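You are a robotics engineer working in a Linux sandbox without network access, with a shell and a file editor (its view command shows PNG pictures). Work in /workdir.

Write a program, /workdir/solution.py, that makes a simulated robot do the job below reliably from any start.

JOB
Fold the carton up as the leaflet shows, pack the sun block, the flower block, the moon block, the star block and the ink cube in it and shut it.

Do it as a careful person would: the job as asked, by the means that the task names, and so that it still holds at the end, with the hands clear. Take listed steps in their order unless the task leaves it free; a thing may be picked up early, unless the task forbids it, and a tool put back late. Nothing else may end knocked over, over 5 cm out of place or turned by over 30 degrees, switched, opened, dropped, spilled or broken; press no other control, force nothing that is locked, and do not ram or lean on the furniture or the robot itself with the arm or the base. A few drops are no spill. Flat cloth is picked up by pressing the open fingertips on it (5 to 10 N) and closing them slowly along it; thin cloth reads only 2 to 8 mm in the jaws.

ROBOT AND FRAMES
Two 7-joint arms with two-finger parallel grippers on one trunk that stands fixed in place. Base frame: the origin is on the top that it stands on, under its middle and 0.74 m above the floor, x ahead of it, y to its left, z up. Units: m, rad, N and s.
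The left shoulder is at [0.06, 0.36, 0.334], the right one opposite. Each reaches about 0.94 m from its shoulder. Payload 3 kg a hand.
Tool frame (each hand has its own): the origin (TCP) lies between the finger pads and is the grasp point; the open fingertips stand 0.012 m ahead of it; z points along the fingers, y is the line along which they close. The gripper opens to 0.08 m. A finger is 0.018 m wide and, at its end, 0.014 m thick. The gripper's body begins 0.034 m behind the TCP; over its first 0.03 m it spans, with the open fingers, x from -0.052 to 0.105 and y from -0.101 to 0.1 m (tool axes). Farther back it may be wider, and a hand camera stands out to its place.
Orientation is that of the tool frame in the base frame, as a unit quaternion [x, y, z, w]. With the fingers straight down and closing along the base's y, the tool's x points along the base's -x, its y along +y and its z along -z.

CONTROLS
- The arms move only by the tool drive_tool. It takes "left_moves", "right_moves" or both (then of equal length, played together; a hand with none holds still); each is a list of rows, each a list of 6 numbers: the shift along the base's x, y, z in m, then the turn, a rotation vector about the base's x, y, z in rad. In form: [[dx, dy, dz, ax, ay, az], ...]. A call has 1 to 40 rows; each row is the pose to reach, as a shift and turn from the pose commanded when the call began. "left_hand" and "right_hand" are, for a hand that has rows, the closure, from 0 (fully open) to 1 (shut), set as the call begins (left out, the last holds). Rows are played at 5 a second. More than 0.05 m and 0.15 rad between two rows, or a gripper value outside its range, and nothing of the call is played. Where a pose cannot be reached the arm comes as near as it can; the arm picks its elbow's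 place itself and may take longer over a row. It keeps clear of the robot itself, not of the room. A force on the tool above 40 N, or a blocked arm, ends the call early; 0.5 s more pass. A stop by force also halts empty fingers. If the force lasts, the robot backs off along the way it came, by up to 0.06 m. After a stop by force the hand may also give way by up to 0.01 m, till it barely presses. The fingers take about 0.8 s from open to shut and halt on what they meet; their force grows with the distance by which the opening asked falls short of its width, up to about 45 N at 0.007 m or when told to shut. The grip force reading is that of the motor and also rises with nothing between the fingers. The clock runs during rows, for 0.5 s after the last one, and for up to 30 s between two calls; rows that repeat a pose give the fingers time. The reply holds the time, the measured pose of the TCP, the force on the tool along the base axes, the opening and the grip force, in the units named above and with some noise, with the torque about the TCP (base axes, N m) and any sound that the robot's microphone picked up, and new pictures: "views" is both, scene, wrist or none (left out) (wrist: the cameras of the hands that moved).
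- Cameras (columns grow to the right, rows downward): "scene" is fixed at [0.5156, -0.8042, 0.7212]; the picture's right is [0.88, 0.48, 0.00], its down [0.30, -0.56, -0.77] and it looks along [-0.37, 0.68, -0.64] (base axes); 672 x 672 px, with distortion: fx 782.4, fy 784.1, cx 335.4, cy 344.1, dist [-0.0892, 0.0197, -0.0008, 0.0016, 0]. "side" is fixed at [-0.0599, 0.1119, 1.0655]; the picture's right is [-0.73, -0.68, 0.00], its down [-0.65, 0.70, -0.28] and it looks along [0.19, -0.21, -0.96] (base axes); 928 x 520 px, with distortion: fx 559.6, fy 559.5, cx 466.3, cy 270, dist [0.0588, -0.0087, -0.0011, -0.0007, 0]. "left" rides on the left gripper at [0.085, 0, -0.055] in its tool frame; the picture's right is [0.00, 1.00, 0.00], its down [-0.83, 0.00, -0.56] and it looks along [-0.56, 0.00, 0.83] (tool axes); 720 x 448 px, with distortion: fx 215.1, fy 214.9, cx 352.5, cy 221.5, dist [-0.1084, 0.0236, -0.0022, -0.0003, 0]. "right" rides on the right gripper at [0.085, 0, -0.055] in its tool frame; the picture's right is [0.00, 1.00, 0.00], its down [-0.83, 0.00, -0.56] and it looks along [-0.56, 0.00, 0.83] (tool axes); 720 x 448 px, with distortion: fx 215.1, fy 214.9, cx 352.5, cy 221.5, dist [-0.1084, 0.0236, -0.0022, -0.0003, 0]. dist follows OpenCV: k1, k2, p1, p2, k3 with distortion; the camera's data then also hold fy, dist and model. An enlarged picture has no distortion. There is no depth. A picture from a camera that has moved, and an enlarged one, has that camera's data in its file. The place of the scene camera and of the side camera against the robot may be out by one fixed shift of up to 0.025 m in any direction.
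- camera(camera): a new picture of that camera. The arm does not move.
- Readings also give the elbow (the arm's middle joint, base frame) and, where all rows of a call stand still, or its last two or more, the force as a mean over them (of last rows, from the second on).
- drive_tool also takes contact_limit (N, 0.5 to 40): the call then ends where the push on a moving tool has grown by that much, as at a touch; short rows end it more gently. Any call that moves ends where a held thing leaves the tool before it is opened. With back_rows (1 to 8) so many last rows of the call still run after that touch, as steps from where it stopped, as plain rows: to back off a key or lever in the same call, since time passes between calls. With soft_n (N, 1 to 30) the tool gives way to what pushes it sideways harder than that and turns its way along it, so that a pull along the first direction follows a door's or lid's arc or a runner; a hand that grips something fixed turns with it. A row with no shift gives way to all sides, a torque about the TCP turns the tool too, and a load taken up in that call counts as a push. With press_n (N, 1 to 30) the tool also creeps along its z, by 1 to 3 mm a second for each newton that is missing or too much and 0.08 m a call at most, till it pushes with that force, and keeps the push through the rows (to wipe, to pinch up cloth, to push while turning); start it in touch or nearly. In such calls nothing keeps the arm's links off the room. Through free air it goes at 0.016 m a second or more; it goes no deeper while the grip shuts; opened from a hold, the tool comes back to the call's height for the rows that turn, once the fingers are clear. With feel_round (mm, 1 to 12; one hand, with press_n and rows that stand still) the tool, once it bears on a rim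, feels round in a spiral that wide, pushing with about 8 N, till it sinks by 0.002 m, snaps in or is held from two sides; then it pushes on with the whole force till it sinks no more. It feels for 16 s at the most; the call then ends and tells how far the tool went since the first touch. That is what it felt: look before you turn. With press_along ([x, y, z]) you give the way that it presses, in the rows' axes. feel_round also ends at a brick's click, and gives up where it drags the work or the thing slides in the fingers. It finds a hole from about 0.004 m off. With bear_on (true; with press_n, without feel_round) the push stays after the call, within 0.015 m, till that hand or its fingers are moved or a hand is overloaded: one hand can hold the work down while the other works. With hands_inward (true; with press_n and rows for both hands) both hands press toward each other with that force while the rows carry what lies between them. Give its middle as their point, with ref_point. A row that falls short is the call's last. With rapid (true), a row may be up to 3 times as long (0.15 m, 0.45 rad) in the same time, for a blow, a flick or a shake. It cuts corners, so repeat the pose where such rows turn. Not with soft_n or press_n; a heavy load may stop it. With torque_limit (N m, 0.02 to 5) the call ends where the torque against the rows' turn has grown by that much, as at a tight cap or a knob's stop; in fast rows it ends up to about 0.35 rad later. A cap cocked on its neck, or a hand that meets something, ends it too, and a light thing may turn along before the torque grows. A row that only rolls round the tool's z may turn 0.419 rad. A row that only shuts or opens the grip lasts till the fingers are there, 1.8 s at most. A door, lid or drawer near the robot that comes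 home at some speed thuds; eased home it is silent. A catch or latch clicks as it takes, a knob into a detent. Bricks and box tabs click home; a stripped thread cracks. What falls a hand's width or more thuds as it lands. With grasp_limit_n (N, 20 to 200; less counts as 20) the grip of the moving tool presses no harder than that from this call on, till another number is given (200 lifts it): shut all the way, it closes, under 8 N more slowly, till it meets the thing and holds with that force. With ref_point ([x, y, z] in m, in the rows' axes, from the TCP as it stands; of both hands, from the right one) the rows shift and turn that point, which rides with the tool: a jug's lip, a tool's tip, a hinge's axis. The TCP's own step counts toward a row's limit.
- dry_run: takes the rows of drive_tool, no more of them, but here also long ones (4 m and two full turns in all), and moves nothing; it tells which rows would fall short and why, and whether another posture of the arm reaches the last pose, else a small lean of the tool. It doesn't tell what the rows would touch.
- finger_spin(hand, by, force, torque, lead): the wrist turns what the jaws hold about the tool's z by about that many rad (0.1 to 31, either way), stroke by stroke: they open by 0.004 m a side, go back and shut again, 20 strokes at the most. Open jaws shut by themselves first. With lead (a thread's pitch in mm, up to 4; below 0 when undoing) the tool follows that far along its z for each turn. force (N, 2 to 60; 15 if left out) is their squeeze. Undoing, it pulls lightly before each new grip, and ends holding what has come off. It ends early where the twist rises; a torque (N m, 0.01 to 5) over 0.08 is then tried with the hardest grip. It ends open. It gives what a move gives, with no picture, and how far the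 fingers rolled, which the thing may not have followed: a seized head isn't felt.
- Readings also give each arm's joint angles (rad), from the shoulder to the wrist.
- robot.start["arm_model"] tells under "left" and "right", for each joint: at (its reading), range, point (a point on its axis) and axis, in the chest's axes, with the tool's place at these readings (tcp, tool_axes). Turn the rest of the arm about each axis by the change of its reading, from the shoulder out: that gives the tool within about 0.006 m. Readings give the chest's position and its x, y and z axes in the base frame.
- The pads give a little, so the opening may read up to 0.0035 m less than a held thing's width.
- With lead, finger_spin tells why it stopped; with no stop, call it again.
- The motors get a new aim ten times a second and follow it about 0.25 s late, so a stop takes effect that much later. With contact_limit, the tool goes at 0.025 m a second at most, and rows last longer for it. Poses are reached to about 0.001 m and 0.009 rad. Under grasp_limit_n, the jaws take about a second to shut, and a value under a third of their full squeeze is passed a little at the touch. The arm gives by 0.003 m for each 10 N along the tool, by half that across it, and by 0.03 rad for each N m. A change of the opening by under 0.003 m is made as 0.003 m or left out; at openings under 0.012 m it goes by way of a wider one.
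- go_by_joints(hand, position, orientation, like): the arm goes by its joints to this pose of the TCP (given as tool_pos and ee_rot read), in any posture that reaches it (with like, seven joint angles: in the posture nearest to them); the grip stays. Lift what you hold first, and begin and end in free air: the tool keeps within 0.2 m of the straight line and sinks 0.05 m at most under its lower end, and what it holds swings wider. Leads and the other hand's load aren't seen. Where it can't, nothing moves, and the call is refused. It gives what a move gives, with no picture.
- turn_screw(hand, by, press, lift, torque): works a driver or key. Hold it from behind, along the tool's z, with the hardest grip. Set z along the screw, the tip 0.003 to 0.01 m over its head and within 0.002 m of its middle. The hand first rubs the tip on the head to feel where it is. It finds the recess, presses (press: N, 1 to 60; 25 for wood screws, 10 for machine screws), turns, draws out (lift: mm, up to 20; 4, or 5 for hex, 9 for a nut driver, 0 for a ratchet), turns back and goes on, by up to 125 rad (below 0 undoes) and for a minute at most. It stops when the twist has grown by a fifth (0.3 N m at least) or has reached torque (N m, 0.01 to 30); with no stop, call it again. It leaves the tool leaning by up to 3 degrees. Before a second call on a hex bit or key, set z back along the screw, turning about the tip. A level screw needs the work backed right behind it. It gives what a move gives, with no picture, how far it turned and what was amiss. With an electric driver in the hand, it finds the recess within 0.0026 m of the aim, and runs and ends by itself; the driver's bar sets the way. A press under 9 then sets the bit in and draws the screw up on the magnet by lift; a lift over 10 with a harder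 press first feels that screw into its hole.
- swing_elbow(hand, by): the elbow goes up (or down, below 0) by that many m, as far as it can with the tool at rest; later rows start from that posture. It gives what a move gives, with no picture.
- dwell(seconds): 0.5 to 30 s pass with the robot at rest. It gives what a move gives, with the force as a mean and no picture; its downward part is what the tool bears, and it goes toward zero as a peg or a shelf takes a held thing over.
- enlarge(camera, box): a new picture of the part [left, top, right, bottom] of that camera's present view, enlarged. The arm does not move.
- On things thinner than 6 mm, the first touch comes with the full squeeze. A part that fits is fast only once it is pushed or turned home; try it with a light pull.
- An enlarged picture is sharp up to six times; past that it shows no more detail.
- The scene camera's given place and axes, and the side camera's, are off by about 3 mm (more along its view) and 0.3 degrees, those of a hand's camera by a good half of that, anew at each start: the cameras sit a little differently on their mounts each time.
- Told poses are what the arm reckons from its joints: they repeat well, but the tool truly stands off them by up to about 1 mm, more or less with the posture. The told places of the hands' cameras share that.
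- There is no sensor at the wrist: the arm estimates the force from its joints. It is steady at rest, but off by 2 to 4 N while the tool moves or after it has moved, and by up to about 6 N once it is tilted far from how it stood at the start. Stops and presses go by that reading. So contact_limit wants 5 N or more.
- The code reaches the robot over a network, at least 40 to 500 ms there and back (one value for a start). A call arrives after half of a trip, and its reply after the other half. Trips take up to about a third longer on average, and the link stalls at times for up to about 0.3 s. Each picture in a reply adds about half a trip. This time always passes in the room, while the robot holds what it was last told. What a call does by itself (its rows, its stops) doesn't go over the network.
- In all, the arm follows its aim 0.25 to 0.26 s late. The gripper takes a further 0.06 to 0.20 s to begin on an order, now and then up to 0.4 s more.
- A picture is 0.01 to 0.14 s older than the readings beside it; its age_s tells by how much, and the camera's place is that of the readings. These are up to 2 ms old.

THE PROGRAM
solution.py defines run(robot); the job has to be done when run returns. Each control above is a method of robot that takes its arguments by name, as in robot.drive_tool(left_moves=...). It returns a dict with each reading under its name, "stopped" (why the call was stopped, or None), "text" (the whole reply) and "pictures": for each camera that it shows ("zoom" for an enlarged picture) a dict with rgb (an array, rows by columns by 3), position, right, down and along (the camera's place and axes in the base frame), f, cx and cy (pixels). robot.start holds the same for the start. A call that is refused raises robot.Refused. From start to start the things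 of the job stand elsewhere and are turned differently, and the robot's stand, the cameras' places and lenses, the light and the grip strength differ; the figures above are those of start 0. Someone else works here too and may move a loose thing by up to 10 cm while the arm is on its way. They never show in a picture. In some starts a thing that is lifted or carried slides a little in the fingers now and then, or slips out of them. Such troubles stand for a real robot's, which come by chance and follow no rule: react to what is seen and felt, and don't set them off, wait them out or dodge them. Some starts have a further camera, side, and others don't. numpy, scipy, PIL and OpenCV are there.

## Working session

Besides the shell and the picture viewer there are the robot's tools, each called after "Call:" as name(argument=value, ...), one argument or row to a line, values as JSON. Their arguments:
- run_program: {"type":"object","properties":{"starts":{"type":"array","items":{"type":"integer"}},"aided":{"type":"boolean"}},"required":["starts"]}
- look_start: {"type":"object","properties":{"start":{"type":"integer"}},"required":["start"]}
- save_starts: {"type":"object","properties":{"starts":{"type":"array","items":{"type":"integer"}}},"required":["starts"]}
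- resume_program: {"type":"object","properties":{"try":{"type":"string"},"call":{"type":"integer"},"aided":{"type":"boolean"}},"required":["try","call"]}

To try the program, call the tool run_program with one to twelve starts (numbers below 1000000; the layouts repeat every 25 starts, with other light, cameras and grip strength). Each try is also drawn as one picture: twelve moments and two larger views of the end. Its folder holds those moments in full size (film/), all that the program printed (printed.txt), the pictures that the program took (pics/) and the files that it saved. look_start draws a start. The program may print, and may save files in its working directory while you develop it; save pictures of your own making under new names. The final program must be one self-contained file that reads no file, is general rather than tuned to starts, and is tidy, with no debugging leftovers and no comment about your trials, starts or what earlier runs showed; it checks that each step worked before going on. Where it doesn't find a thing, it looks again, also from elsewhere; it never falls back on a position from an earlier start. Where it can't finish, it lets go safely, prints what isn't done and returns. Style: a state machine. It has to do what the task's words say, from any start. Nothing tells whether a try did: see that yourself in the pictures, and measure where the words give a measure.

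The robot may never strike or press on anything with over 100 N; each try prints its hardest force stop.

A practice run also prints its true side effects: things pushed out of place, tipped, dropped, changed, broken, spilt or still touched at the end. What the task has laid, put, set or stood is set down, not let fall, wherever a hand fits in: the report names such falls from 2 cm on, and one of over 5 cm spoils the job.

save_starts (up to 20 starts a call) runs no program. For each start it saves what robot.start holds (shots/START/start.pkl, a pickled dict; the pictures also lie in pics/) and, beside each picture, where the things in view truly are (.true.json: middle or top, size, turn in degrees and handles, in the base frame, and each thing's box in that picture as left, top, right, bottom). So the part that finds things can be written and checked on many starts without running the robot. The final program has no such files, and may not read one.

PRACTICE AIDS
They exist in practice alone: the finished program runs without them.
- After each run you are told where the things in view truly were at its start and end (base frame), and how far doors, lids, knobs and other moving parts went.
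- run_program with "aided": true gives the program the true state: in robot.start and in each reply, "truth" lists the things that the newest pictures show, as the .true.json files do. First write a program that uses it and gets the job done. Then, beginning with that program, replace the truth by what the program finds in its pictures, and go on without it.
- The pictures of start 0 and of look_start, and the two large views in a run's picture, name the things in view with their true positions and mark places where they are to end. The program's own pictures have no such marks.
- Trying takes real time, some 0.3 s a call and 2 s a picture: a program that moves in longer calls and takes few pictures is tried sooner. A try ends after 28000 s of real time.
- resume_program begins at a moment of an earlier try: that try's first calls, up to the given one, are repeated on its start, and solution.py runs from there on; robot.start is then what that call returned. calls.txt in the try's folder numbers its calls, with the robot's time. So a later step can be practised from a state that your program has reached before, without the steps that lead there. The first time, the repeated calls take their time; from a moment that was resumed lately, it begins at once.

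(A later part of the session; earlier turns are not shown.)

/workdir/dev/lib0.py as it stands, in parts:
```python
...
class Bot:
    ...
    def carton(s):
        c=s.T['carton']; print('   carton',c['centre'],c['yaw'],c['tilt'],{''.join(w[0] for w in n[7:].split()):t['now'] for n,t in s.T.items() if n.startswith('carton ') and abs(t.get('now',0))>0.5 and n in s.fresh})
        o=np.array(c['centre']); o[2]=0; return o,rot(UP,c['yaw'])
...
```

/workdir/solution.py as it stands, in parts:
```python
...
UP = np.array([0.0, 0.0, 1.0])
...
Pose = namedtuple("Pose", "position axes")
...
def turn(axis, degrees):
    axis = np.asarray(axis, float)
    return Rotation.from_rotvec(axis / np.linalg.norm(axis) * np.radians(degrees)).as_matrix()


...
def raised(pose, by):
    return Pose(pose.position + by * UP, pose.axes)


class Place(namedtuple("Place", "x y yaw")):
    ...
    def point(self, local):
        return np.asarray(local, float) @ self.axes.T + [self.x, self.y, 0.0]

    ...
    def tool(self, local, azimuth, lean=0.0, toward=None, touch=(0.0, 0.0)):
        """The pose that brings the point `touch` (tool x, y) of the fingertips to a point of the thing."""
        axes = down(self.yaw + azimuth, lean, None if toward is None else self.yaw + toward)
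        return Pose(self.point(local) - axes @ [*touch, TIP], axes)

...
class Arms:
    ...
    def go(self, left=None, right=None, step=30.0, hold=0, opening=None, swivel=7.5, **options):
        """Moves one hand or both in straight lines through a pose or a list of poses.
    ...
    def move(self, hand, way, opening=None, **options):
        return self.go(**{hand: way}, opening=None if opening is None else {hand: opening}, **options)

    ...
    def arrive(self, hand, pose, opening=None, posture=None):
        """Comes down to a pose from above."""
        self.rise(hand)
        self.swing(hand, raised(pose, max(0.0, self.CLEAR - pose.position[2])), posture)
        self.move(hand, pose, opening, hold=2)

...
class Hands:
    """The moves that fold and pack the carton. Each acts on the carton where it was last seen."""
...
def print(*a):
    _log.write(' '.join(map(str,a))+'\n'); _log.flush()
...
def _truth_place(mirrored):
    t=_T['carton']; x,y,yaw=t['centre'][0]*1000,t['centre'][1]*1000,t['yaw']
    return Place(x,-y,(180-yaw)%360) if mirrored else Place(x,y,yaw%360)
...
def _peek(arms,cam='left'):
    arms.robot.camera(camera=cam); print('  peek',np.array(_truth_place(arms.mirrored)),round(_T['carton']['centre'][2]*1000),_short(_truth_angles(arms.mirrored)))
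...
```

View /workdir/v/m.png

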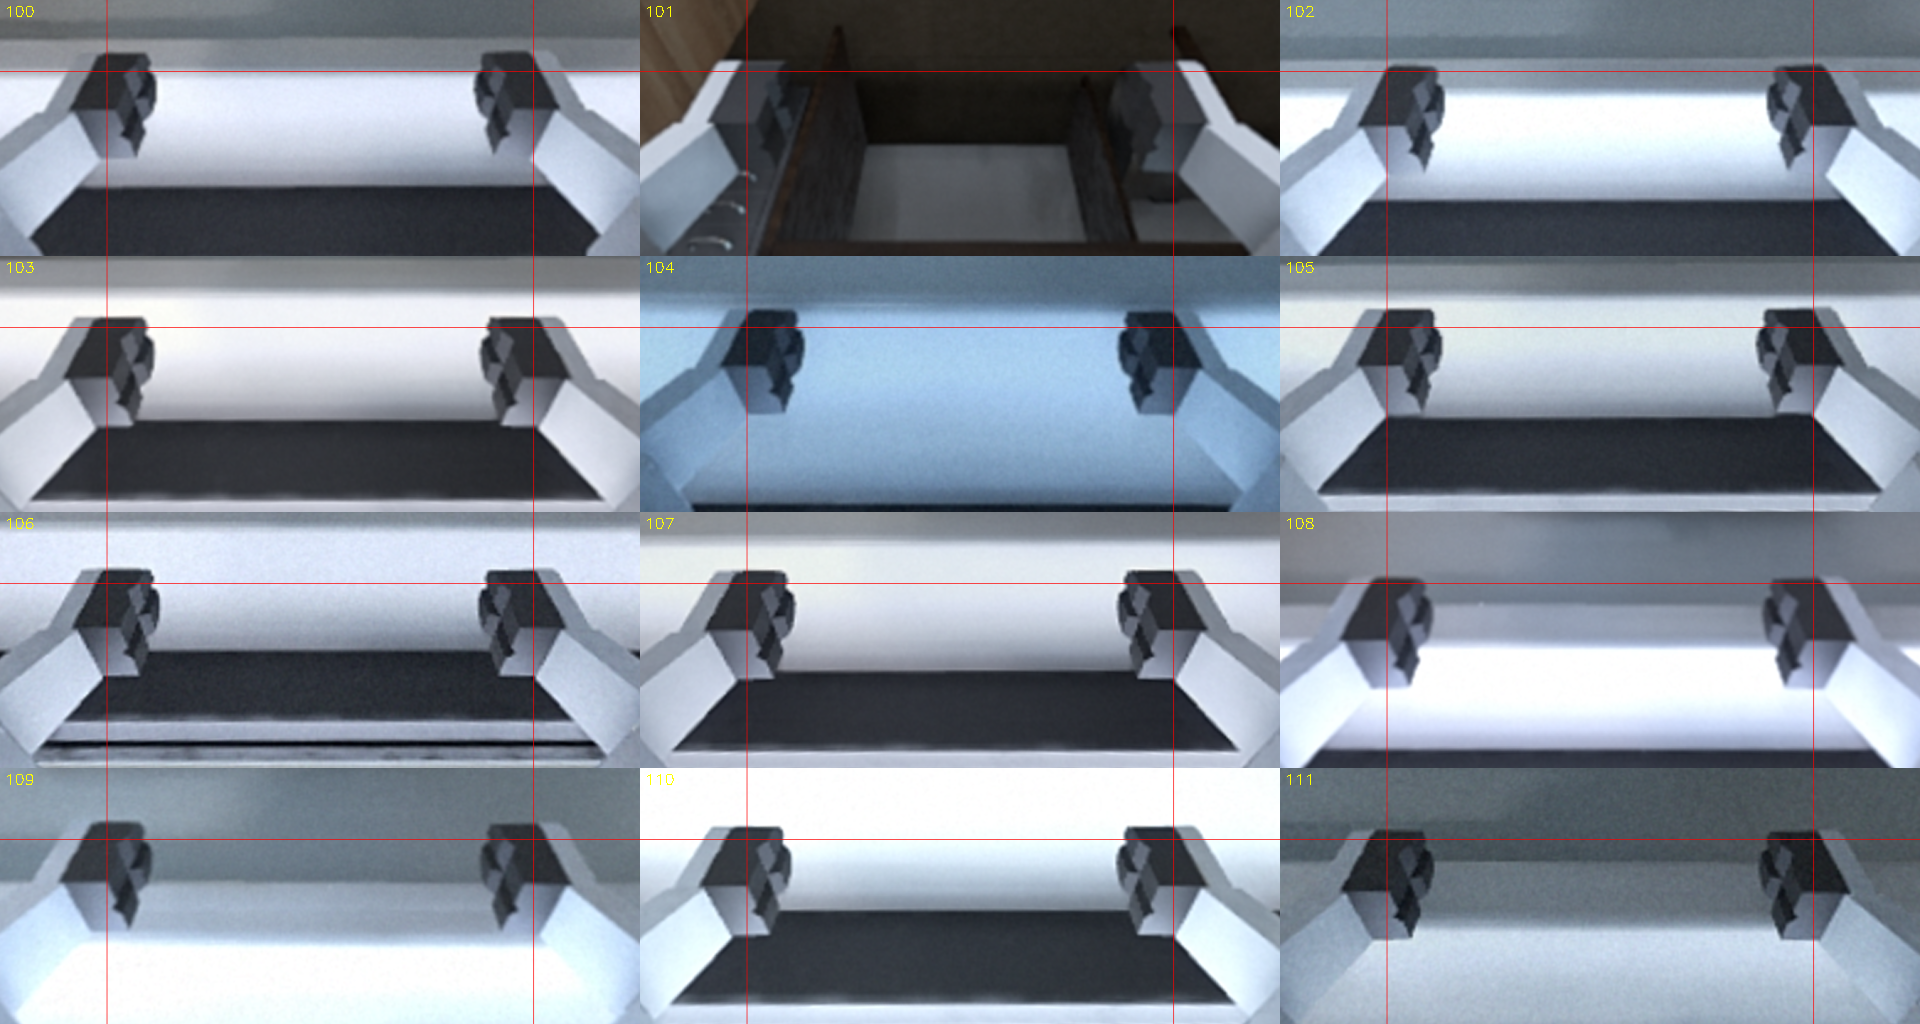

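Call:
run_program(
  starts=[104,105,120,122],
  aided=true,
)

```text
start 104: the program ran to its end; ended at 938 s after 407 calls; force stops 0; side effects: none; picture: runs/071_start104/film.png
truly, at the start (base frame, m): carton middle [0.123, -0.158, 0.002], turned 151.0 degrees; sun block middle [0.071, 0.113, 0.014], turned -91.0 degrees; carton inside top [0.122, -0.16, 0.003], turned 151.0 degrees; flower block middle [0.132, 0.112, 0.014], turned -91.0 degrees; moon block middle [0.254, 0.109, 0.014], turned -91.0 degrees; star block middle [0.315, 0.107, 0.014], turned -91.0 degrees; ink cube middle [0.193, 0.11, 0.014], turned -91.0 degrees; yellow t-shirt middle [0.481, 0.3, 0.036], its own corners (two of the hem, then the upper outer ends) [[0.402, 0.295, 0.005], [0.474, 0.303, 0.005], [0.53, 0.201, 0.005], [0.426, 0.376, 0.005]], the middle of its top edge [0.565, 0.277, 0.009], 20% lying open; blue basket middle [0.478, 0.29, 0.04], turned -90.0 degrees; box folding leaflet middle [0.423, -0.196, 0.133], turned -90.0 degrees; carton left front ear middle [0.262, -0.124, 0.002], turned to -0.0 degrees (shut 90.0, open 0.0)
truly, at the end (base frame, m): carton middle [0.191, -0.087, 0.002], turned -171.0 degrees; sun block middle [0.214, -0.054, 0.013], turned -81.0 degrees; carton inside top [0.191, -0.089, 0.003], turned -171.0 degrees; flower block middle [0.159, -0.063, 0.013], turned -82.0 degrees; moon block middle [0.164, -0.098, 0.013], turned 9.0 degrees; star block middle [0.197, -0.13, 0.013], turned 9.0 degrees; ink cube middle [0.22, -0.09, 0.013], turned -81.0 degrees; yellow t-shirt middle [0.481, 0.3, 0.036], its own corners (two of the hem, then the upper outer ends) [[0.402, 0.295, 0.005], [0.474, 0.303, 0.005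], [0.53, 0.201, 0.005], [0.426, 0.376, 0.005]], the middle of its top edge [0.565, 0.277, 0.009], 20% lying open; blue basket middle [0.478, 0.29, 0.04], turned -90.0 degrees; fabric ink pad middle [0.506, -0.622, 0.015], turned -84.0 degrees; box folding leaflet middle [0.429, -0.196, 0.133], turned -89.0 degrees; folded yellow t-shirt middle [0.163, -0.635, 0.031], turned -89.0 degrees; folded yellow t-shirt middle [0.173, -0.631, 0.01], turned -91.0 degrees; green tray middle [0.508, -0.66, 0.008], turned -87.0 degrees; fabric stamp middle [0.51, -0.7, 0.035], turned -90.0 degrees; order tray middle [0.193, 0.11, 0.005], turned -1.0 degrees
truly, parts that move: carton left front ear turns from 90 (shut) to 0 (open) degrees: -0 at the start, -2.1 to 145.6 on the way, 89.6 at the end; carton inner wall turns from 90 (shut) to 0 (open) degrees: 0 at the start, 0 to 106.4 on the way, 94 at the end; carton wall top turns from 90 (shut) to 0 (open) degrees: -0 at the start, -0.2 to 97.3 on the way, 85.1 at the end; carton front wall turns from 90 (shut) to 0 (open) degrees: -0 at the start, -0 to 90.9 on the way, 89.4 at the end; carton right front ear turns from 90 (shut) to 0 (open) degrees: -0 at the start, -0 to 148.8 on the way, 89.6 at the end; carton left lid wing turns from 90 (shut) to 0 (open) degrees: 0 at the start, 0 to 157.4 on the way, 93.7 at the end; carton left back ear turns from 90 (shut) to 0 (open) degrees: 0 at the start, -2.9 to 141.4 on the way, 89.4 at the end; carton left side turns from 90 (shut) to 0 (open) degrees: -0 at the start, -0 to 136.1 on the way, 89.4 at the end

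start 105: the program ran to its end; ended at 71 s after 36 calls; force stops 1, the hardest at 40 N; side effects: order tray was pushed out of place; gift box left front ear is still touched; picture: runs/071_start105/film.png
truly, at the start (base frame, m): carton middle [0.183, -0.108, 0.002], turned -146.0 degrees; sun block middle [0.022, 0.133, 0.014], turned -85.0 degrees; carton inside top [0.184, -0.109, 0.003], turned -146.0 degrees; flower block middle [0.082, 0.138, 0.014], turned -85.0 degrees; moon block middle [0.204, 0.15, 0.014], turned -85.0 degrees; star block middle [0.265, 0.156, 0.014], turned -85.0 degrees; ink cube middle [0.143, 0.144, 0.014], turned -85.0 degrees; box folding leaflet middle [0.51, -0.051, 0.133], turned -89.0 degrees; yellow t-shirt middle [0.481, 0.349, 0.036], its own corners (two of the hem, then the upper outer ends) [[0.402, 0.345, 0.005], [0.474, 0.353, 0.005], [0.53, 0.251, 0.005], [0.426, 0.426, 0.005]], the middle of its top edge [0.565, 0.326, 0.009], 20% lying open; blue basket middle [0.478, 0.34, 0.04], turned -90.0 degrees; carton left back ear middle [0.324, -0.128, 0.002], turned to 0.0 degrees (shut 90.0, open 0.0); carton left lid wing middle [0.369, -0.212, 0.002], turned to 0.0 degrees (shut 90.0, open 0.0); carton left side middle [0.271, -0.048, 0.002], turned to -0.0 degrees (shut 90.0, open 0.0)
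truly, at the end (base frame, m): carton middle [0.187, -0.109, 0.002], turned -149.0 degrees; sun block middle [0.058, 0.212, 0.014], turned -90.0 degrees; carton inside top [0.188, -0.111, 0.003], turned -149.0 degrees; flower block middle [0.119, 0.211, 0.014], turned -90.0 degrees; moon block middle [0.241, 0.211, 0.014], turned -90.0 degrees; star block middle [0.302, 0.212, 0.014], turned -90.0 degrees; ink cube middle [0.18, 0.212, 0.014], turned -90.0 degrees; carton left front ear middle [0.227, 0.029, 0.002], turned to -0.0 degrees (shut 90.0, open 0.0); carton left side middle [0.277, -0.054, 0.002], turned to -0.0 degrees (shut 90.0, open 0.0); carton front wall middle [0.137, -0.027, 0.002], turned to 0.0 degrees (shut 90.0, open 0.0); carton wall top middle [0.122, -0.003, 0.002], turned to -0.0 degrees (shut 90.0, open 0.0); carton inner wall middle [0.108, 0.02, 0.002], turned to -0.0 degrees (shut 90.0, open 0.0); carton left back ear middle [0.327, -0.136, 0.002], turned to 0.1 degrees (shut 90.0, open 0.0); carton back wall middle [0.237, -0.191, 0.002], turned to -0.0 degrees (shut 90.0, open 0.0); carton right front ear middle [0.046, -0.081, 0.002], turned to 0.0 degrees (shut 90.0, open 0.0); carton right side middle [0.096, -0.164, 0.002], turned to 0.0 degrees (shut 90.0, open 0.0)
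truly, parts that move: carton left back ear turns from 90 (shut) to 0 (open) degrees: 0 at the start, 0 to 0.1 on the way, 0.1 at the end; carton left lid wing turns from 90 (shut) to 0 (open) degrees: 0 at the start, 0 to 0 on the way, 0 at the end; carton left side turns from 90 (shut) to 0 (open) degrees: -0 at the start, -0 to -0 on the way, -0 at the end; carton lid flap turns from 90 (shut) to 0 (open) degrees: 0 at the start, 0 to 0 on the way, 0 at the end; carton left front ear turns from 90 (shut) to 0 (open) degrees: -0 at the start, -0 to -0 on the way, -0 at the end; carton front wall turns from 90 (shut) to 0 (open) degrees: -0 at the start, -0 to -0 on the way, 0 at the end; carton wall top turns from 90 (shut) to 0 (open) degrees: -0 at the start, -0 to -0 on the way, -0 at the end; carton inner wall turns from 90 (shut) to 0 (open) degrees: 0 at the start, 0 to 0 on the way, -0 at the end

start 120: the program ran to its end; ended at 71 s after 36 calls; force stops 1, the hardest at 40 N; side effects: order tray was pushed out of place; gift box left side is still touched; picture: runs/071_start120/film.png
truly, at the start (base frame, m): carton middle [0.244, -0.093, 0.002], turned -165.0 degrees; sun block middle [0.041, 0.163, 0.014], turned -95.0 degrees; carton inside top [0.245, -0.095, 0.003], turned -165.0 degrees; flower block middle [0.102, 0.158, 0.014], turned -95.0 degrees; moon block middle [0.223, 0.149, 0.014], turned -95.0 degrees; star block middle [0.284, 0.144, 0.014], turned -95.0 degrees; ink cube middle [0.162, 0.153, 0.014], turned -95.0 degrees; box folding leaflet middle [0.515, -0.046, 0.133], turned -88.0 degrees; yellow t-shirt middle [0.481, 0.35, 0.036], its own corners (two of the hem, then the upper outer ends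) [[0.402, 0.345, 0.005], [0.474, 0.353, 0.005], [0.53, 0.251, 0.005], [0.426, 0.426, 0.005]], the middle of its top edge [0.565, 0.327, 0.009], 20% lying open; blue basket middle [0.478, 0.34, 0.04], turned -90.0 degrees; carton left side middle [0.347, -0.066, 0.002], turned to -0.0 degrees (shut 90.0, open 0.0); carton left front ear middle [0.322, 0.028, 0.002], turned to -0.0 degrees (shut 90.0, open 0.0); carton left back ear middle [0.371, -0.159, 0.002], turned to 0.0 degrees (shut 90.0, open 0.0); carton left lid wing middle [0.386, -0.253, 0.002], turned to 0.0 degrees (shut 90.0, open 0.0); carton front wall middle [0.219, 0.0, 0.002], turned to -0.0 degrees (shut 90.0, open 0.0); carton back wall middle [0.269, -0.186, 0.002], turned to -0.0 degrees (shut 90.0, open 0.0)
truly, at the end (base frame, m): carton middle [0.245, -0.095, 0.002], turned -166.0 degrees; carton inside top [0.246, -0.096, 0.003], turned -166.0 degrees; flower block middle [0.12, 0.212, 0.014], turned -90.0 degrees; moon block middle [0.242, 0.212, 0.014], turned -90.0 degrees; star block middle [0.303, 0.212, 0.014], turned -90.0 degrees; ink cube middle [0.181, 0.212, 0.014], turned -90.0 degrees; carton left front ear middle [0.324, 0.026, 0.002], turned to 0.0 degrees (shut 90.0, open 0.0); carton left side middle [0.348, -0.068, 0.002], turned to -0.0 degrees (shut 90.0, open 0.0); carton front wall middle [0.222, -0.001, 0.002], turned to 0.0 degrees (shut 90.0, open 0.0); carton wall top middle [0.215, 0.026, 0.002], turned to -0.0 degrees (shut 90.0, open 0.0); carton inner wall middle [0.208, 0.052, 0.002], turned to -0.0 degrees (shut 90.0, open 0.0); carton left back ear middle [0.372, -0.161, 0.002], turned to 0.1 degrees (shut 90.0, open 0.0); carton back wall middle [0.269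, -0.188, 0.002], turned to 0.0 degrees (shut 90.0, open 0.0); box folding leaflet middle [0.539, -0.049, 0.133], turned -90.0 degrees; carton right front ear middle [0.119, -0.026, 0.002], turned to 0.0 degrees (shut 90.0, open 0.0); carton right side middle [0.142, -0.121, 0.002], turned to -0.0 degrees (shut 90.0, open 0.0)
truly, parts that move: carton left side turns from 90 (shut) to 0 (open) degrees: -0 at the start, -0 to -0 on the way, -0 at the end; carton left front ear turns from 90 (shut) to 0 (open) degrees: -0 at the start, -0 to -0 on the way, 0 at the end; carton left back ear turns from 90 (shut) to 0 (open) degrees: 0 at the start, 0 to 0.1 on the way, 0.1 at the end; carton left lid wing turns from 90 (shut) to 0 (open) degrees: 0 at the start, 0 to 0 on the way, 0 at the end; carton front wall turns from 90 (shut) to 0 (open) degrees: -0 at the start, -0 to -0 on the way, 0 at the end; carton back wall turns from 90 (shut) to 0 (open) degrees: -0 at the start, -0 to -0 on the way, 0 at the end; carton lid flap turns from 90 (shut) to 0 (open) degrees: 0 at the start, 0 to 0 on the way, 0 at the end; carton wall top turns from 90 (shut) to 0 (open) degrees: -0 at the start, -0 to -0 on the way, -0 at the end

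start 122: the program ran to its end; ended at 969 s after 385 calls; force stops 0; side effects: none; picture: runs/071_start122/film.png
truly, at the start (base frame, m): carton middle [0.179, -0.177, 0.002], turned -152.0 degrees; sun block middle [0.042, 0.123, 0.014], turned -95.0 degrees; carton inside top [0.18, -0.179, 0.003], turned -152.0 degrees; flower block middle [0.102, 0.117, 0.014], turned -95.0 degrees; moon block middle [0.224, 0.105, 0.014], turned -95.0 degrees; star block middle [0.284, 0.099, 0.014], turned -95.0 degrees; ink cube middle [0.163, 0.111, 0.014], turned -95.0 degrees; box folding leaflet middle [0.482, -0.206, 0.133], turned -79.0 degrees; yellow t-shirt middle [0.481, 0.3, 0.036], its own corners (two of the hem, then the upper outer ends) [[0.402, 0.295, 0.005], [0.474, 0.303, 0.005], [0.53, 0.201, 0.005], [0.426, 0.376, 0.005]], the middle of its top edge [0.565, 0.277, 0.009], 20% lying open; blue basket middle [0.478, 0.29, 0.04], turned -90.0 degrees; carton left lid wing middle [0.354, -0.299, 0.002], turned to 0.0 degrees (shut 90.0, open 0.0); carton left back ear middle [0.318, -0.211, 0.002], turned to 0.0 degrees (shut 90.0, open 0.0); carton left side middle [0.272, -0.127, 0.002], turned to -0.0 degrees (shut 90.0, open 0.0); carton lid middle [0.268, -0.342, 0.002], turned to 0.0 degrees (shut 90.0, open 0.0); carton lid flap middle [0.309, -0.418, 0.002], turned to 0.0 degrees (shut 90.0, open 0.0); carton back wall middle [0.225, -0.262, 0.002], turned to -0.0 degrees (shut 90.0, open 0.0)
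truly, at the end (base frame, m): carton middle [0.195, -0.066, 0.002], turned -167.0 degrees; sun block middle [0.215, -0.033, 0.013], turned -77.0 degrees; carton inside top [0.196, -0.068, 0.003], turned -167.0 degrees; flower block middle [0.161, -0.045, 0.013], turned -77.0 degrees; moon block middle [0.169, -0.08, 0.013], turned 13.0 degrees; star block middle [0.204, -0.11, 0.013], turned 13.0 degrees; ink cube middle [0.223, -0.068, 0.013], turned -77.0 degrees; yellow t-shirt middle [0.481, 0.3, 0.036], its own corners (two of the hem, then the upper outer ends) [[0.402, 0.295, 0.005], [0.474, 0.303, 0.005], [0.53, 0.201, 0.005], [0.426, 0.376, 0.005]], the middle of its top edge [0.565, 0.277, 0.009], 20% lying open; blue basket middle [0.478, 0.29, 0.04], turned -90.0 degrees; fabric ink pad middle [0.506, -0.622, 0.015], turned -84.0 degrees; folded yellow t-shirt middle [0.163, -0.635, 0.031], turned -89.0 degrees; box folding leaflet middle [0.488, -0.205, 0.133], turned -79.0 degrees; folded yellow t-shirt middle [0.173, -0.631, 0.01], turned -91.0 degrees; green tray middle [0.508, -0.66, 0.008], turned -87.0 degrees; fabric stamp middle [0.51, -0.7, 0.035], turned -90.0 degrees; order tray middle [0.163, 0.11, 0.005], turned -5.0 degrees
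truly, parts that move: carton left lid wing turns from 90 (shut) to 0 (open) degrees: 0 at the start, 0 to 157 on the way, 93.6 at the end; carton left back ear turns from 90 (shut) to 0 (open) degrees: 0 at the start, -2.9 to 141.5 on the way, 89.5 at the end; carton left side turns from 90 (shut) to 0 (open) degrees: -0 at the start, -0 to 136.6 on the way, 89.7 at the end; carton lid turns from 90 (shut) to 0 (open) degrees: 0 at the start, -2.7 to 91.3 on the way, 91.3 at the end; carton lid flap turns from 90 (shut) to 0 (open) degrees: 0 at the start, 0 to 114.9 on the way, 88.6 at the end; carton back wall turns from 90 (shut) to 0 (open) degrees: -0 at the start, -1 to 90.5 on the way, 88.8 at the end; carton right lid wing turns from 90 (shut) to 0 (open) degrees: 0 at the start, 0 to 145.7 on the way, 87.1 at the end; carton left front ear turns from 90 (shut) to 0 (open) degrees: -0 at the start, -2.7 to 147.7 on the way, 89.6 at the end
```

```bash
cd /workdir; ls runs | tail -5; for s in 104 122; do ./lg 071_start$s; done; ./lg 071_start105 28 37;  ./lg 071_start120 28 37; ./lg 067 28 48
```

```text
067_start7
071_start104
071_start105
071_start120
071_start122
/workdir/runs/071_start104
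#0 STATE survey
#4   truth [ 123. -158.  151.] 
#4 STATE clear_leaflet
#13 drive l=488,-4,251 F=0,-0,-2 op=3 STOP stopped in row 4 (left hand): the force on the tool changed by as much as was asked; the commanded pose now lies on the 
#27 STATE clear_tray
#39 STATE place_blank
#42   truth [ 123. -158.  151.] 
#51   truth [ 255. -133.  179.] 
#59   truth [ 253. -123.  181.] 
#59 STATE fold_sides
#91   truth [ 253. -119.  180.] fs=81 ns=80
#91 STATE fold_ears
#102   truth [260. -40. 180.] fs=81 ns=79
#125   truth [258. -39. 181.] fs=74 ffe=86 ns=71 nfe=89
#136   truth [278. -13. 180.] fs=81 ffe=86 ns=71 nfe=88
#159   truth [278. -12. 180.] fs=77 ffe=86 fbe=84 ns=80 nfe=88 nbe=90
#159 STATE fold_front
#194 drive l=262,-48,65 F=-5,4,18 op=0 heard: click, click
#200   truth [ 261. -113.  180.] fw=89 wt=85 iw=94 fs=89 ffe=90 fbe=83 ns=89 nfe=90 nbe=89
#200 STATE fold_wings
#211   truth [251.  55. 180.] fw=89 wt=85 iw=94 fs=89 ffe=90 fbe=83 ns=89 nfe=90 nbe=89
#243   truth [256.  57. 180.] fw=89 wt=85 iw=94 fs=89 ffe=90 fbe=83 fw=94 ns=89 nfe=90 nbe=89 nw=88
#243 STATE fold_back
#254   truth [255. -41. 185.] fw=89 wt=85 iw=94 fs=89 ffe=90 fbe=83 fw=94 ns=89 nfe=90 nbe=89 nw=88
#268   truth [280. -52. 196.] fw=89 wt=85 iw=94 bw=26 fs=90 ffe=90 fbe=84 fw=94 ns=89 nfe=90 nbe=89 nw=88
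#268 STATE fold_flap
#279   truth [277. -50. 196.] fw=89 wt=85 iw=94 bw=28 f=69 fs=90 ffe=90 fbe=84 fw=94 ns=89 nfe=90 nbe=88 nw=88
#279 STATE pack
#281   truth [277. -50. 196.] fw=89 wt=85 iw=94 bw=28 f=69 fs=90 ffe=90 fbe=84 fw=94 ns=89 nfe=90 nbe=88 nw=88
#294   truth [277. -50. 196.] fw=89 wt=85 iw=94 bw=28 f=69 fs=90 ffe=90 fbe=84 fw=94 ns=89 nfe=90 nbe=88 nw=88
#307   truth [277. -50. 196.] fw=89 wt=85 iw=94 bw=28 f=69 fs=90 ffe=90 fbe=84 fw=94 ns=89 nfe=90 nbe=88 nw=88
#320   truth [277. -50. 196.] fw=89 wt=85 iw=94 bw=28 f=69 fs=90 ffe=90 fbe=84 fw=94 ns=89 nfe=90 nbe=88 nw=88
#333   truth [277. -50. 196.] fw=89 wt=85 iw=94 bw=28 f=69 fs=90 ffe=90 fbe=84 fw=94 ns=89 nfe=90 nbe=88 nw=88
#346   truth [277. -50. 196.] fw=89 wt=85 iw=94 bw=28 f=69 fs=90 ffe=90 fbe=84 fw=94 ns=89 nfe=90 nbe=88 nw=88
#346 STATE shut
#371   truth [271. -47. 194.] fw=89 wt=85 iw=94 bw=90 l=91 f=89 fs=89 ffe=90 fbe=90 fw=94 ns=89 nfe=90 nbe=90 nw=88
#371 STATE put_back
#381   truth [194. -66. 194.] fw=89 wt=85 iw=94 bw=87 l=91 f=89 fs=89 ffe=90 fbe=89 fw=94 ns=89 nfe=90 nbe=90 nw=88
#381 STATE return_tray
#393 STATE return_leaflet
/workdir/runs/071_start122
#0 STATE survey
#4   truth [ 179. -177.  208.] 
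#4 STATE clear_leaflet
#17 STATE clear_tray
#29 STATE place_blank
#32   truth [ 179. -177.  208.] 
#40   truth [ 254. -119.  180.] 
#40 STATE fold_sides
#72   truth [ 253. -120.  180.] fs=81 ns=80
#72 STATE fold_ears
#83   truth [260. -40. 180.] fs=81 ns=79
#106   truth [257. -38. 181.] fs=74 ffe=88 ns=72 nfe=89
#117   truth [278. -12. 180.] fs=81 ffe=88 ns=72 nfe=88
#140   truth [278. -12. 180.] fs=77 ffe=88 fbe=84 ns=80 nfe=88 nbe=90
#140 STATE fold_front
#163 drive l=252,-56,37 F=1,-1,3 op=28 STOP stopped in row 3 (left hand): the held thing left the tool; the commanded pose is now the measured one
#172 drive l=262,-49,64 F=-2,2,19 op=0 heard: click, click
#178   truth [ 261. -113.  180.] fw=89 wt=87 iw=92 fs=89 ffe=90 fbe=83 ns=89 nfe=90 nbe=89
#178 STATE fold_wings
#189   truth [252.  56. 180.] fw=89 wt=87 iw=92 fs=90 ffe=90 fbe=83 ns=89 nfe=90 nbe=89
#221   truth [259.  58. 179.] fw=89 wt=87 iw=92 fs=89 ffe=90 fbe=83 fw=94 ns=89 nfe=90 nbe=89 nw=87
#221 STATE fold_back
#232   truth [254. -39. 185.] fw=89 wt=87 iw=92 fs=90 ffe=90 fbe=83 fw=94 ns=89 nfe=90 nbe=89 nw=87
#246   truth [280. -51. 195.] fw=89 wt=87 iw=92 bw=31 fs=90 ffe=90 fbe=85 fw=94 ns=89 nfe=90 nbe=88 nw=87
#246 STATE fold_flap
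#257   truth [279. -53. 195.] fw=89 wt=87 iw=92 bw=32 f=68 fs=90 ffe=90 fbe=85 fw=94 ns=89 nfe=90 nbe=88 nw=87
#257 STATE pack
#259   truth [279. -53. 195.] fw=89 wt=87 iw=92 bw=32 f=68 fs=90 ffe=90 fbe=85 fw=94 ns=89 nfe=90 nbe=88 nw=87
#272   truth [279. -53. 195.] fw=89 wt=87 iw=92 bw=32 f=68 fs=90 ffe=90 fbe=85 fw=94 ns=89 nfe=90 nbe=88 nw=87
#285   truth [279. -53. 195.] fw=89 wt=87 iw=92 bw=32 f=68 fs=90 ffe=90 fbe=85 fw=94 ns=89 nfe=90 nbe=88 nw=87
#298   truth [279. -53. 195.] fw=89 wt=87 iw=92 bw=32 f=68 fs=90 ffe=90 fbe=85 fw=94 ns=89 nfe=90 nbe=88 nw=87
#311   truth [279. -53. 195.] fw=89 wt=87 iw=92 bw=32 f=68 fs=90 ffe=90 fbe=85 fw=94 ns=89 nfe=90 nbe=88 nw=87
#324   truth [279. -53. 195.] fw=89 wt=87 iw=92 bw=31 f=68 fs=90 ffe=90 fbe=85 fw=94 ns=89 nfe=90 nbe=88 nw=87
#324 STATE shut
#349   truth [273. -49. 193.] fw=89 wt=87 iw=92 bw=89 l=91 f=89 fs=90 ffe=90 fbe=90 fw=94 ns=89 nfe=90 nbe=90 nw=87
#349 STATE put_back
#359   truth [195. -66. 193.] fw=89 wt=87 iw=92 bw=89 l=91 f=89 fs=90 ffe=90 fbe=90 fw=94 ns=89 nfe=90 nbe=90 nw=87
#359 STATE return_tray
#371 STATE return_leaflet
/workdir/runs/071_start105
#28 go_by r=200,130,200 F=0,0,-1 op=18
#29 enlar
STATE place_blank
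#30 go_by r=350,-480,330 F=0,1,-0 op=18
#31 go_by l=241,-150,259 F=0,1,1 op=40
#32 enlar
  truth [ 183. -108.  214.] 
#33 go_by l=238,-4,140 F=1,1,1 op=40
#34 drive l=238,-3,23 F=2,-0,-1 op=80
#35 drive l=238,-4,16 F=-2,5,17 op=80
#36 drive l=250,-11,16 F=-1,-1,-1 op=80 STOP stopped in row 5 (left hand): the force on the tool passed its limit at 40 N (the readings are from after the stop); the
Traceback (most recent call last):
  File "solution.py", line 1012, in run
    try: _inner(_Tape(robot))
         ~~~~~~^^^^^^^^^^^^^^
  File "solution.py", line 938, in run
    state = getattr(job, state)()
  File "solution.py", line 842, in place_blank
    self.hands.drag_blank(SIDES_PLACE)
    ~~~~~~~~~~~~~~~~~~~~~^^^^^^^^^^^^^
  File "solution.py", line 476, in drag_blank
    arms.go(left=end, step=4, swivel=2, hold=2)
    ~~~~~~~^^^^^^^^^^^^^^^^^^^^^^^^^^^^^^^^^^^^
  File "solution.py", line 178, in go
    raise Trouble(stopped)
<run_path>.Trouble: stopped in row 5 (left hand): the force on the tool passed its limit at 40 N (the readings are from after the stop); the commanded pose is now the measured one

/workdir/runs/071_start120
#28 go_by r=200,131,200 F=0,-0,-1 op=18
#29 enlar
STATE place_blank
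#30 go_by r=349,-480,330 F=-0,0,-0 op=18
#31 go_by l=284,-150,260 F=-2,-4,-1 op=40
#32 enlar
  truth [244. -93. 195.] 
#33 go_by l=330,-13,140 F=1,1,0 op=40
#34 drive l=330,-13,23 F=-0,0,-1 op=80
#35 drive l=330,-14,15 F=-2,1,11 op=80
#36 drive l=333,-17,15 F=0,-0,-0 op=80 STOP stopped in row 3 (left hand): the force on the tool passed its limit at 40 N (the readings are from after the stop); the
Traceback (most recent call last):
  File "solution.py", line 1012, in run
    try: _inner(_Tape(robot))
         ~~~~~~^^^^^^^^^^^^^^
  File "solution.py", line 938, in run
    state = getattr(job, state)()
  File "solution.py", line 842, in place_blank
    self.hands.drag_blank(SIDES_PLACE)
    ~~~~~~~~~~~~~~~~~~~~~^^^^^^^^^^^^^
  File "solution.py", line 476, in drag_blank
    arms.go(left=end, step=4, swivel=2, hold=2)
    ~~~~~~~^^^^^^^^^^^^^^^^^^^^^^^^^^^^^^^^^^^^
  File "solution.py", line 178, in go
    raise Trouble(stopped)
<run_path>.Trouble: stopped in row 3 (left hand): the force on the tool passed its limit at 40 N (the readings are from after the stop); the commanded pose is now the measured one

/workdir/runs/067_start7
```

```bash
cd /workdir && ./lg 071_start104 42 56 | grep drive; ./lg 071_start122 32 38 | grep drive; cat > dev/p1.py <<'E'
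def _drag(self,goal):
    arms=self.arms
    def trial(depth,op,az,step,shift,twist,n=1,**kw):
        now=_truth_place(False); start=now.tool((-104,-55,0),az); print('TRIAL',depth,op,az,step,shift,twist,kw)
        arms.move('left',raised(start,10),op,hold=3)
        arms.go(left=raised(start,3-depth),step=2,hold=2); a=arms.aim['left']
        try:
            for k in range(1,n+1):
                arms.go(left=Pose(a.position+np.array([*shift,0])*k/n,turn(UP,twist*k/n)@a.axes),step=step,swivel=2,hold=2,**kw)
        except Trouble as e: pass
        arms.go(left=raised(arms.aim['left'],15),step=4); _peek(arms)
    arms.arrive('left',raised(self.carton.place.tool((-104,-55,0),0),10),80)
    trial(6.5,80,0,4,(6,-14),-4,n=4)
    trial(6.5,80,0,4,(-10,30),0)
    trial(4,80,0,4,(10,-30),0)
    trial(4,80,0,4,(-10,30),0)
    trial(2.5,80,0,4,(10,-30),0)
    trial(2.5,80,0,4,(-10,30),0)
    trial(6.5,80,0,4,(10,-30),0)
    trial(4,80,0,4,(-10,30),10)
    trial(4,80,0,4,(10,-30),-10)
    trial(4,80,0,2,(-30,0),0)
    trial(4,80,0,2,(30,0),0)
    raise SystemExit
Hands.drag_blank=_drag
E
./mk 071_start120 32; cat dev/p1.py >> solution.py
```

```text
#44 drive l=241,-160,23 F=1,0,-0 op=80
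#45 drive l=241,-161,15 F=-3,7,13 op=80
#46 drive l=360,-63,15 F=-5,-0,14 op=80
#47 drive l=367,-58,15 F=-8,-2,14 op=79
#48 drive l=367,-55,20 F=-0,2,-2 op=80
#49 drive l=367,-55,140 F=-1,1,-0 op=80
#53 drive l=360,-80,23 F=-1,2,-0 op=80
#54 drive l=360,-80,16 F=-4,6,14 op=80
#55 drive l=357,-66,15 F=-0,-5,13 op=79
#56 drive l=355,-63,20 F=-1,2,-1 op=80
#34 drive l=245,-80,23 F=0,0,1 op=80
#35 drive l=245,-80,15 F=-2,5,16 op=80
#36 drive l=366,-66,15 F=-7,-2,13 op=80
#37 drive l=367,-63,20 F=-0,1,-0 op=80
#38 drive l=367,-63,140 F=1,-1,-1 op=80
ok ('/workdir/runs/071_start120/tape.pkl',32)
```

Call:
resume_program(
  try="071_start120",
  call=32,
  aided=true,
)

```text
start 120: the program ran to its end; ended at 153 s after 59 calls; force stops 4, the hardest at 40 N; side effects: order tray was pushed out of place; picture: runs/072_start120/film.png
truly, at the start (base frame, m): carton middle [0.244, -0.093, 0.002], turned -165.0 degrees; sun block middle [0.041, 0.163, 0.014], turned -95.0 degrees; carton inside top [0.245, -0.095, 0.003], turned -165.0 degrees; flower block middle [0.102, 0.158, 0.014], turned -95.0 degrees; moon block middle [0.223, 0.149, 0.014], turned -95.0 degrees; star block middle [0.284, 0.144, 0.014], turned -95.0 degrees; ink cube middle [0.162, 0.153, 0.014], turned -95.0 degrees; box folding leaflet middle [0.515, -0.046, 0.133], turned -88.0 degrees; yellow t-shirt middle [0.481, 0.35, 0.036], its own corners (two of the hem, then the upper outer ends) [[0.402, 0.345, 0.005], [0.474, 0.353, 0.005], [0.53, 0.251, 0.005], [0.426, 0.426, 0.005]], the middle of its top edge [0.565, 0.327, 0.009], 20% lying open; blue basket middle [0.478, 0.34, 0.04], turned -90.0 degrees; carton left side middle [0.347, -0.066, 0.002], turned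 to -0.0 degrees (shut 90.0, open 0.0); carton left front ear middle [0.322, 0.028, 0.002], turned to -0.0 degrees (shut 90.0, open 0.0); carton left back ear middle [0.371, -0.159, 0.002], turned to 0.0 degrees (shut 90.0, open 0.0); carton left lid wing middle [0.386, -0.253, 0.002], turned to 0.0 degrees (shut 90.0, open 0.0); carton front wall middle [0.219, 0.0, 0.002], turned to -0.0 degrees (shut 90.0, open 0.0); carton back wall middle [0.269, -0.186, 0.002], turned to -0.0 degrees (shut 90.0, open 0.0)
truly, at the end (base frame, m): carton middle [0.251, -0.072, 0.002], turned -160.0 degrees; carton inside top [0.252, -0.073, 0.003], turned -160.0 degrees; flower block middle [0.12, 0.212, 0.014], turned -90.0 degrees; moon block middle [0.242, 0.212, 0.014], turned -90.0 degrees; star block middle [0.303, 0.212, 0.014], turned -90.0 degrees; ink cube middle [0.181, 0.212, 0.014], turned -90.0 degrees; carton left front ear middle [0.317, 0.056, 0.002], turned to 0.0 degrees (shut 90.0, open 0.0); carton left side middle [0.351, -0.035, 0.002], turned to -0.0 degrees (shut 90.0, open 0.0); carton front wall middle [0.218, 0.019, 0.002], turned to 0.0 degrees (shut 90.0, open 0.0); carton wall top middle [0.208, 0.045, 0.002], turned to -0.0 degrees (shut 90.0, open 0.0); carton inner wall middle [0.199, 0.071, 0.002], turned to -0.0 degrees (shut 90.0, open 0.0); carton left back ear middle [0.383, -0.125, 0.002], turned to 0.1 degrees (shut 90.0, open 0.0); carton back wall middle [0.284, -0.162, 0.002], turned to -0.0 degrees (shut 90.0, open 0.0); box folding leaflet middle [0.539, -0.049, 0.133], turned -90.0 degrees; carton right front ear middle [0.118, -0.017, 0.002], turned to 0.0 degrees (shut 90.0, open 0.0); carton right side middle [0.151, -0.108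, 0.002], turned to 0.0 degrees (shut 90.0, open 0.0)
truly, parts that move: carton left side turns from 90 (shut) to 0 (open) degrees: -0 at the start, -0 to -0 on the way, -0 at the end; carton left front ear turns from 90 (shut) to 0 (open) degrees: -0 at the start, -0 to -0 on the way, 0 at the end; carton left back ear turns from 90 (shut) to 0 (open) degrees: 0 at the start, 0 to 0.1 on the way, 0.1 at the end; carton left lid wing turns from 90 (shut) to 0 (open) degrees: 0 at the start, 0 to 0 on the way, 0 at the end; carton front wall turns from 90 (shut) to 0 (open) degrees: -0 at the start, -0 to -0 on the way, 0 at the end; carton back wall turns from 90 (shut) to 0 (open) degrees: -0 at the start, -0 to -0 on the way, -0 at the end; carton lid flap turns from 90 (shut) to 0 (open) degrees: 0 at the start, 0 to 0 on the way, 0 at the end; carton wall top turns from 90 (shut) to 0 (open) degrees: -0 at the start, -0 to -0 on the way, -0 at the end
```

```bash
cd /workdir && sed -n '/=== live/,$p' $(ls -d runs/*|tail -1)/log.txt | grep -v camer | cut -c1-130
```

```text
=== live from here
#32 enlar
  truth [244. -93. 195.] 
#33 go_by l=330,-13,140 F=1,1,-0 op=40
#34 drive l=330,-13,23 F=1,0,-1 op=80
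TRIAL 6.5 80 0 4 (6, -14) -4 {}
#35 drive l=330,-13,23 F=1,0,-1 op=80
#36 drive l=330,-13,15 F=-2,5,13 op=80
#37 drive l=332,-16,15 F=-4,5,15 op=80
#38 drive l=334,-20,15 F=-3,7,14 op=80
#39 drive l=334,-21,15 F=-1,0,-1 op=80 STOP stopped in row 2 (left hand): the force on the tool passed its limit at 40 N (the read
#40 drive l=335,-22,30 F=1,1,-2 op=80
  peek [246. -98. 193.] 2 
TRIAL 6.5 80 0 4 (-10, 30) 0 {}
#42 drive l=335,-21,23 F=-2,-0,-1 op=80
#43 drive l=336,-22,15 F=-2,4,11 op=80
#44 drive l=327,6,15 F=4,-2,12 op=80
#45 drive l=325,8,25 F=1,2,-2 op=80
  peek [241. -77. 194.] 2 
TRIAL 4 80 0 4 (10, -30) 0 {}
#47 drive l=329,2,23 F=-1,0,-2 op=80
#48 drive l=329,1,15 F=-2,2,8 op=80
#49 drive l=336,-18,16 F=-2,-1,0 op=80 STOP stopped in row 7 (left hand): the force on the tool passed its limit at 40 N (the read
#50 drive l=336,-17,30 F=1,-1,-3 op=80
  peek [245. -87. 194.] 2 
TRIAL 4 80 0 4 (-10, 30) 0 {}
#52 drive l=332,-8,23 F=-0,-0,-2 op=80
#53 drive l=332,-8,15 F=-1,3,8 op=80
#54 drive l=323,20,15 F=0,-5,6 op=80
#55 drive l=322,22,26 F=-3,-2,-3 op=80
  peek [240. -68. 195.] 2 
TRIAL 2.5 80 0 4 (10, -30) 0 {}
#57 drive l=326,12,22 F=-0,1,-1 op=80
#58 drive l=326,12,15 F=-1,0,4 op=80
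#59 drive l=336,-18,15 F=0,2,5 op=80
#60 drive l=336,-18,28 F=2,-0,-2 op=80
  peek [246. -83. 194.] 2 
TRIAL 2.5 80 0 4 (-10, 30) 0 {}
#62 drive l=333,-4,23 F=0,-1,-1 op=80
#63 drive l=333,-5,15 F=-0,1,6 op=80
#64 drive l=324,25,15 F=0,-2,4 op=80
#65 drive l=324,26,28 F=-1,0,-2 op=80
  peek [242. -66. 196.] 2 
TRIAL 6.5 80 0 4 (10, -30) 0 {}
#67 drive l=327,15,23 F=-0,1,-1 op=80
#68 drive l=327,15,15 F=-5,2,14 op=80
#69 drive l=333,-2,15 F=-2,-2,0 op=80 STOP stopped in row 7 (left hand): the force on the tool passed its limit at 40 N (the readi
#70 drive l=333,-2,30 F=0,-1,-2 op=80
  peek [247. -77. 195.] 2 
TRIAL 4 80 0 4 (-10, 30) 10 {}
#72 drive l=333,3,23 F=0,-0,-1 op=80
#73 drive l=333,3,15 F=-3,2,9 op=80
#74 drive l=324,32,15 F=-0,-2,7 op=80
#75 drive l=324,33,27 F=1,0,-2 op=80
  peek [248. -65. 201.] 2 
TRIAL 4 80 0 4 (10, -30) -10 {}
#77 drive l=325,24,23 F=-1,-1,-1 op=80
#78 drive l=326,24,15 F=0,3,8 op=80
#79 drive l=330,10,15 F=-2,0,0 op=80 STOP stopped in row 6 (left hand): the force on the tool passed its limit at 40 N (the readin
#80 drive l=330,10,30 F=-2,0,-1 op=80
  peek [248. -71. 199.] 2 
TRIAL 4 80 0 2 (-30, 0) 0 {}
#82 drive l=328,15,23 F=-0,0,-1 op=80
#83 drive l=329,15,15 F=-4,3,7 op=80
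#84 drive l=300,15,15 F=3,3,7 op=80
#85 drive l=298,14,27 F=-0,-0,-1 op=80
  peek [226. -75. 201.] 2 
TRIAL 4 80 0 2 (30, 0) 0 {}
#87 drive l=304,14,23 F=-0,-0,-1 op=80
#88 drive l=304,14,15 F=-2,1,8 op=80
#89 drive l=333,13,15 F=-4,-1,9 op=80
#90 drive l=334,14,27 F=0,0,-2 op=80
  peek [251. -72. 200.] 2 
```

```bash
cd /workdir && cat > dev/p1.py <<'E'
def _drag(self,goal):
    arms=self.arms
    def trial(spot,depth,op,az,step,shift,twist,n=1,**kw):
        now=_truth_place(False); start=now.tool((*spot,0),az); print('TRIAL',spot,depth,op,az,step,shift,twist,kw)
        arms.move('left',raised(start,10),op,hold=3)
        arms.go(left=raised(start,3-depth),step=2,hold=2); a=arms.aim['left']
        try:
            for k in range(1,n+1):
                arms.go(left=Pose(a.position+np.array([*shift,0])*k/n,turn(UP,twist*k/n)@a.axes),step=step,swivel=2,hold=2,**kw)
        except Trouble as e: pass
        arms.go(left=raised(arms.aim['left'],15),step=4); _peek(arms); new=_truth_place(False); print('  moved',(new.point((*spot,0))-now.point((*spot,0)))[:2],new.yaw-now.yaw)
    arms.arrive('left',raised(self.carton.place.tool((-104,-55,0),0),10),80)
    for spot,op,az in (((-104,-10),60,0),((-40,0),70,0),((-104,-55),60,0),((-10,-20),80,90)):
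        for k in (1,-1):
            trial(spot,6.5,op,az,4,(0,-60*k),-10*k)
    for depth,step in ((6.5,2),(9,4),(4,2),(6.5,6)):
        for k in (1,-1):
            trial((-40,0),depth,70,0,step,(0,-60*k),-10*k)
    raise SystemExit
Hands.drag_blank=_drag
E
./mk 071_start120 32; cat dev/p1.py >> solution.py
```

```text
ok ('/workdir/runs/071_start120/tape.pkl',32)
```

Call:
resume_program(
  try="071_start120",
  call=32,
  aided=true,
)

```text
start 120: the program ran to its end; ended at 134 s after 41 calls; force stops 4, the hardest at 40 N; side effects: order tray was pushed out of place; picture: runs/073_start120/film.png
truly, at the start (base frame, m): carton middle [0.244, -0.093, 0.002], turned -165.0 degrees; sun block middle [0.041, 0.163, 0.014], turned -95.0 degrees; carton inside top [0.245, -0.095, 0.003], turned -165.0 degrees; flower block middle [0.102, 0.158, 0.014], turned -95.0 degrees; moon block middle [0.223, 0.149, 0.014], turned -95.0 degrees; star block middle [0.284, 0.144, 0.014], turned -95.0 degrees; ink cube middle [0.162, 0.153, 0.014], turned -95.0 degrees; box folding leaflet middle [0.515, -0.046, 0.133], turned -88.0 degrees; yellow t-shirt middle [0.481, 0.35, 0.036], its own corners (two of the hem, then the upper outer ends) [[0.402, 0.345, 0.005], [0.474, 0.353, 0.005], [0.53, 0.251, 0.005], [0.426, 0.426, 0.005]], the middle of its top edge [0.565, 0.327, 0.009], 20% lying open; blue basket middle [0.478, 0.34, 0.04], turned -90.0 degrees; carton left side middle [0.347, -0.066, 0.002], turned to -0.0 degrees (shut 90.0, open 0.0); carton left front ear middle [0.322, 0.028, 0.002], turned to -0.0 degrees (shut 90.0, open 0.0); carton left back ear middle [0.371, -0.159, 0.002], turned to 0.0 degrees (shut 90.0, open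 0.0); carton left lid wing middle [0.386, -0.253, 0.002], turned to 0.0 degrees (shut 90.0, open 0.0); carton front wall middle [0.219, 0.0, 0.002], turned to -0.0 degrees (shut 90.0, open 0.0); carton back wall middle [0.269, -0.186, 0.002], turned to -0.0 degrees (shut 90.0, open 0.0)
truly, at the end (base frame, m): carton middle [0.255, -0.024, 0.002], turned -159.0 degrees; carton inside top [0.256, -0.026, 0.003], turned -159.0 degrees; moon block middle [0.242, 0.212, 0.014], turned -90.0 degrees; star block middle [0.303, 0.212, 0.014], turned -90.0 degrees; ink cube middle [0.181, 0.212, 0.014], turned -90.0 degrees; carton front wall middle [0.221, 0.066, 0.002], turned to 0.0 degrees (shut 90.0, open 0.0); carton left side middle [0.354, 0.013, 0.002], turned to 0.2 degrees (shut 90.0, open 0.0); carton wall top middle [0.211, 0.092, 0.002], turned to -0.0 degrees (shut 90.0, open 0.0); carton back wall middle [0.289, -0.114, 0.002], turned to 0.0 degrees (shut 90.0, open 0.0); carton right side middle [0.155, -0.062, 0.002], turned to 0.2 degrees (shut 90.0, open 0.0); carton left front ear middle [0.32, 0.104, 0.002], turned to 0.0 degrees (shut 90.0, open 0.0); carton inner wall middle [0.202, 0.118, 0.002], turned to -0.0 degrees (shut 90.0, open 0.0); carton right front ear middle [0.121, 0.03, 0.002], turned to 0.4 degrees (shut 90.0, open 0.0); carton left back ear middle [0.388, -0.077, 0.002], turned to 0.2 degrees (shut 90.0, open 0.0); carton right back ear middle [0.189, -0.151, 0.002], turned to 0.3 degrees (shut 90.0, open 0.0); carton lid middle [0.321, -0.2, 0.002], turned to -0.0 degrees (shut 90.0, open 0.0)
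truly, parts that move: carton left side turns from 90 (shut) to 0 (open) degrees: -0 at the start, -0 to 0.2 on the way, 0.2 at the end; carton left front ear turns from 90 (shut) to 0 (open) degrees: -0 at the start, -0 to 0.2 on the way, 0 at the end; carton left back ear turns from 90 (shut) to 0 (open) degrees: 0 at the start, 0 to 0.2 on the way, 0.2 at the end; carton left lid wing turns from 90 (shut) to 0 (open) degrees: 0 at the start, 0 to 0 on the way, 0 at the end; carton front wall turns from 90 (shut) to 0 (open) degrees: -0 at the start, -0 to 0.1 on the way, 0 at the end; carton back wall turns from 90 (shut) to 0 (open) degrees: -0 at the start, -0 to -0 on the way, 0 at the end; carton lid turns from 90 (shut) to 0 (open) degrees: 0 at the start, 0 to 0 on the way, -0 at the end; carton right back ear turns from 90 (shut) to 0 (open) degrees: 0 at the start, 0 to 0.3 on the way, 0.3 at the end
```

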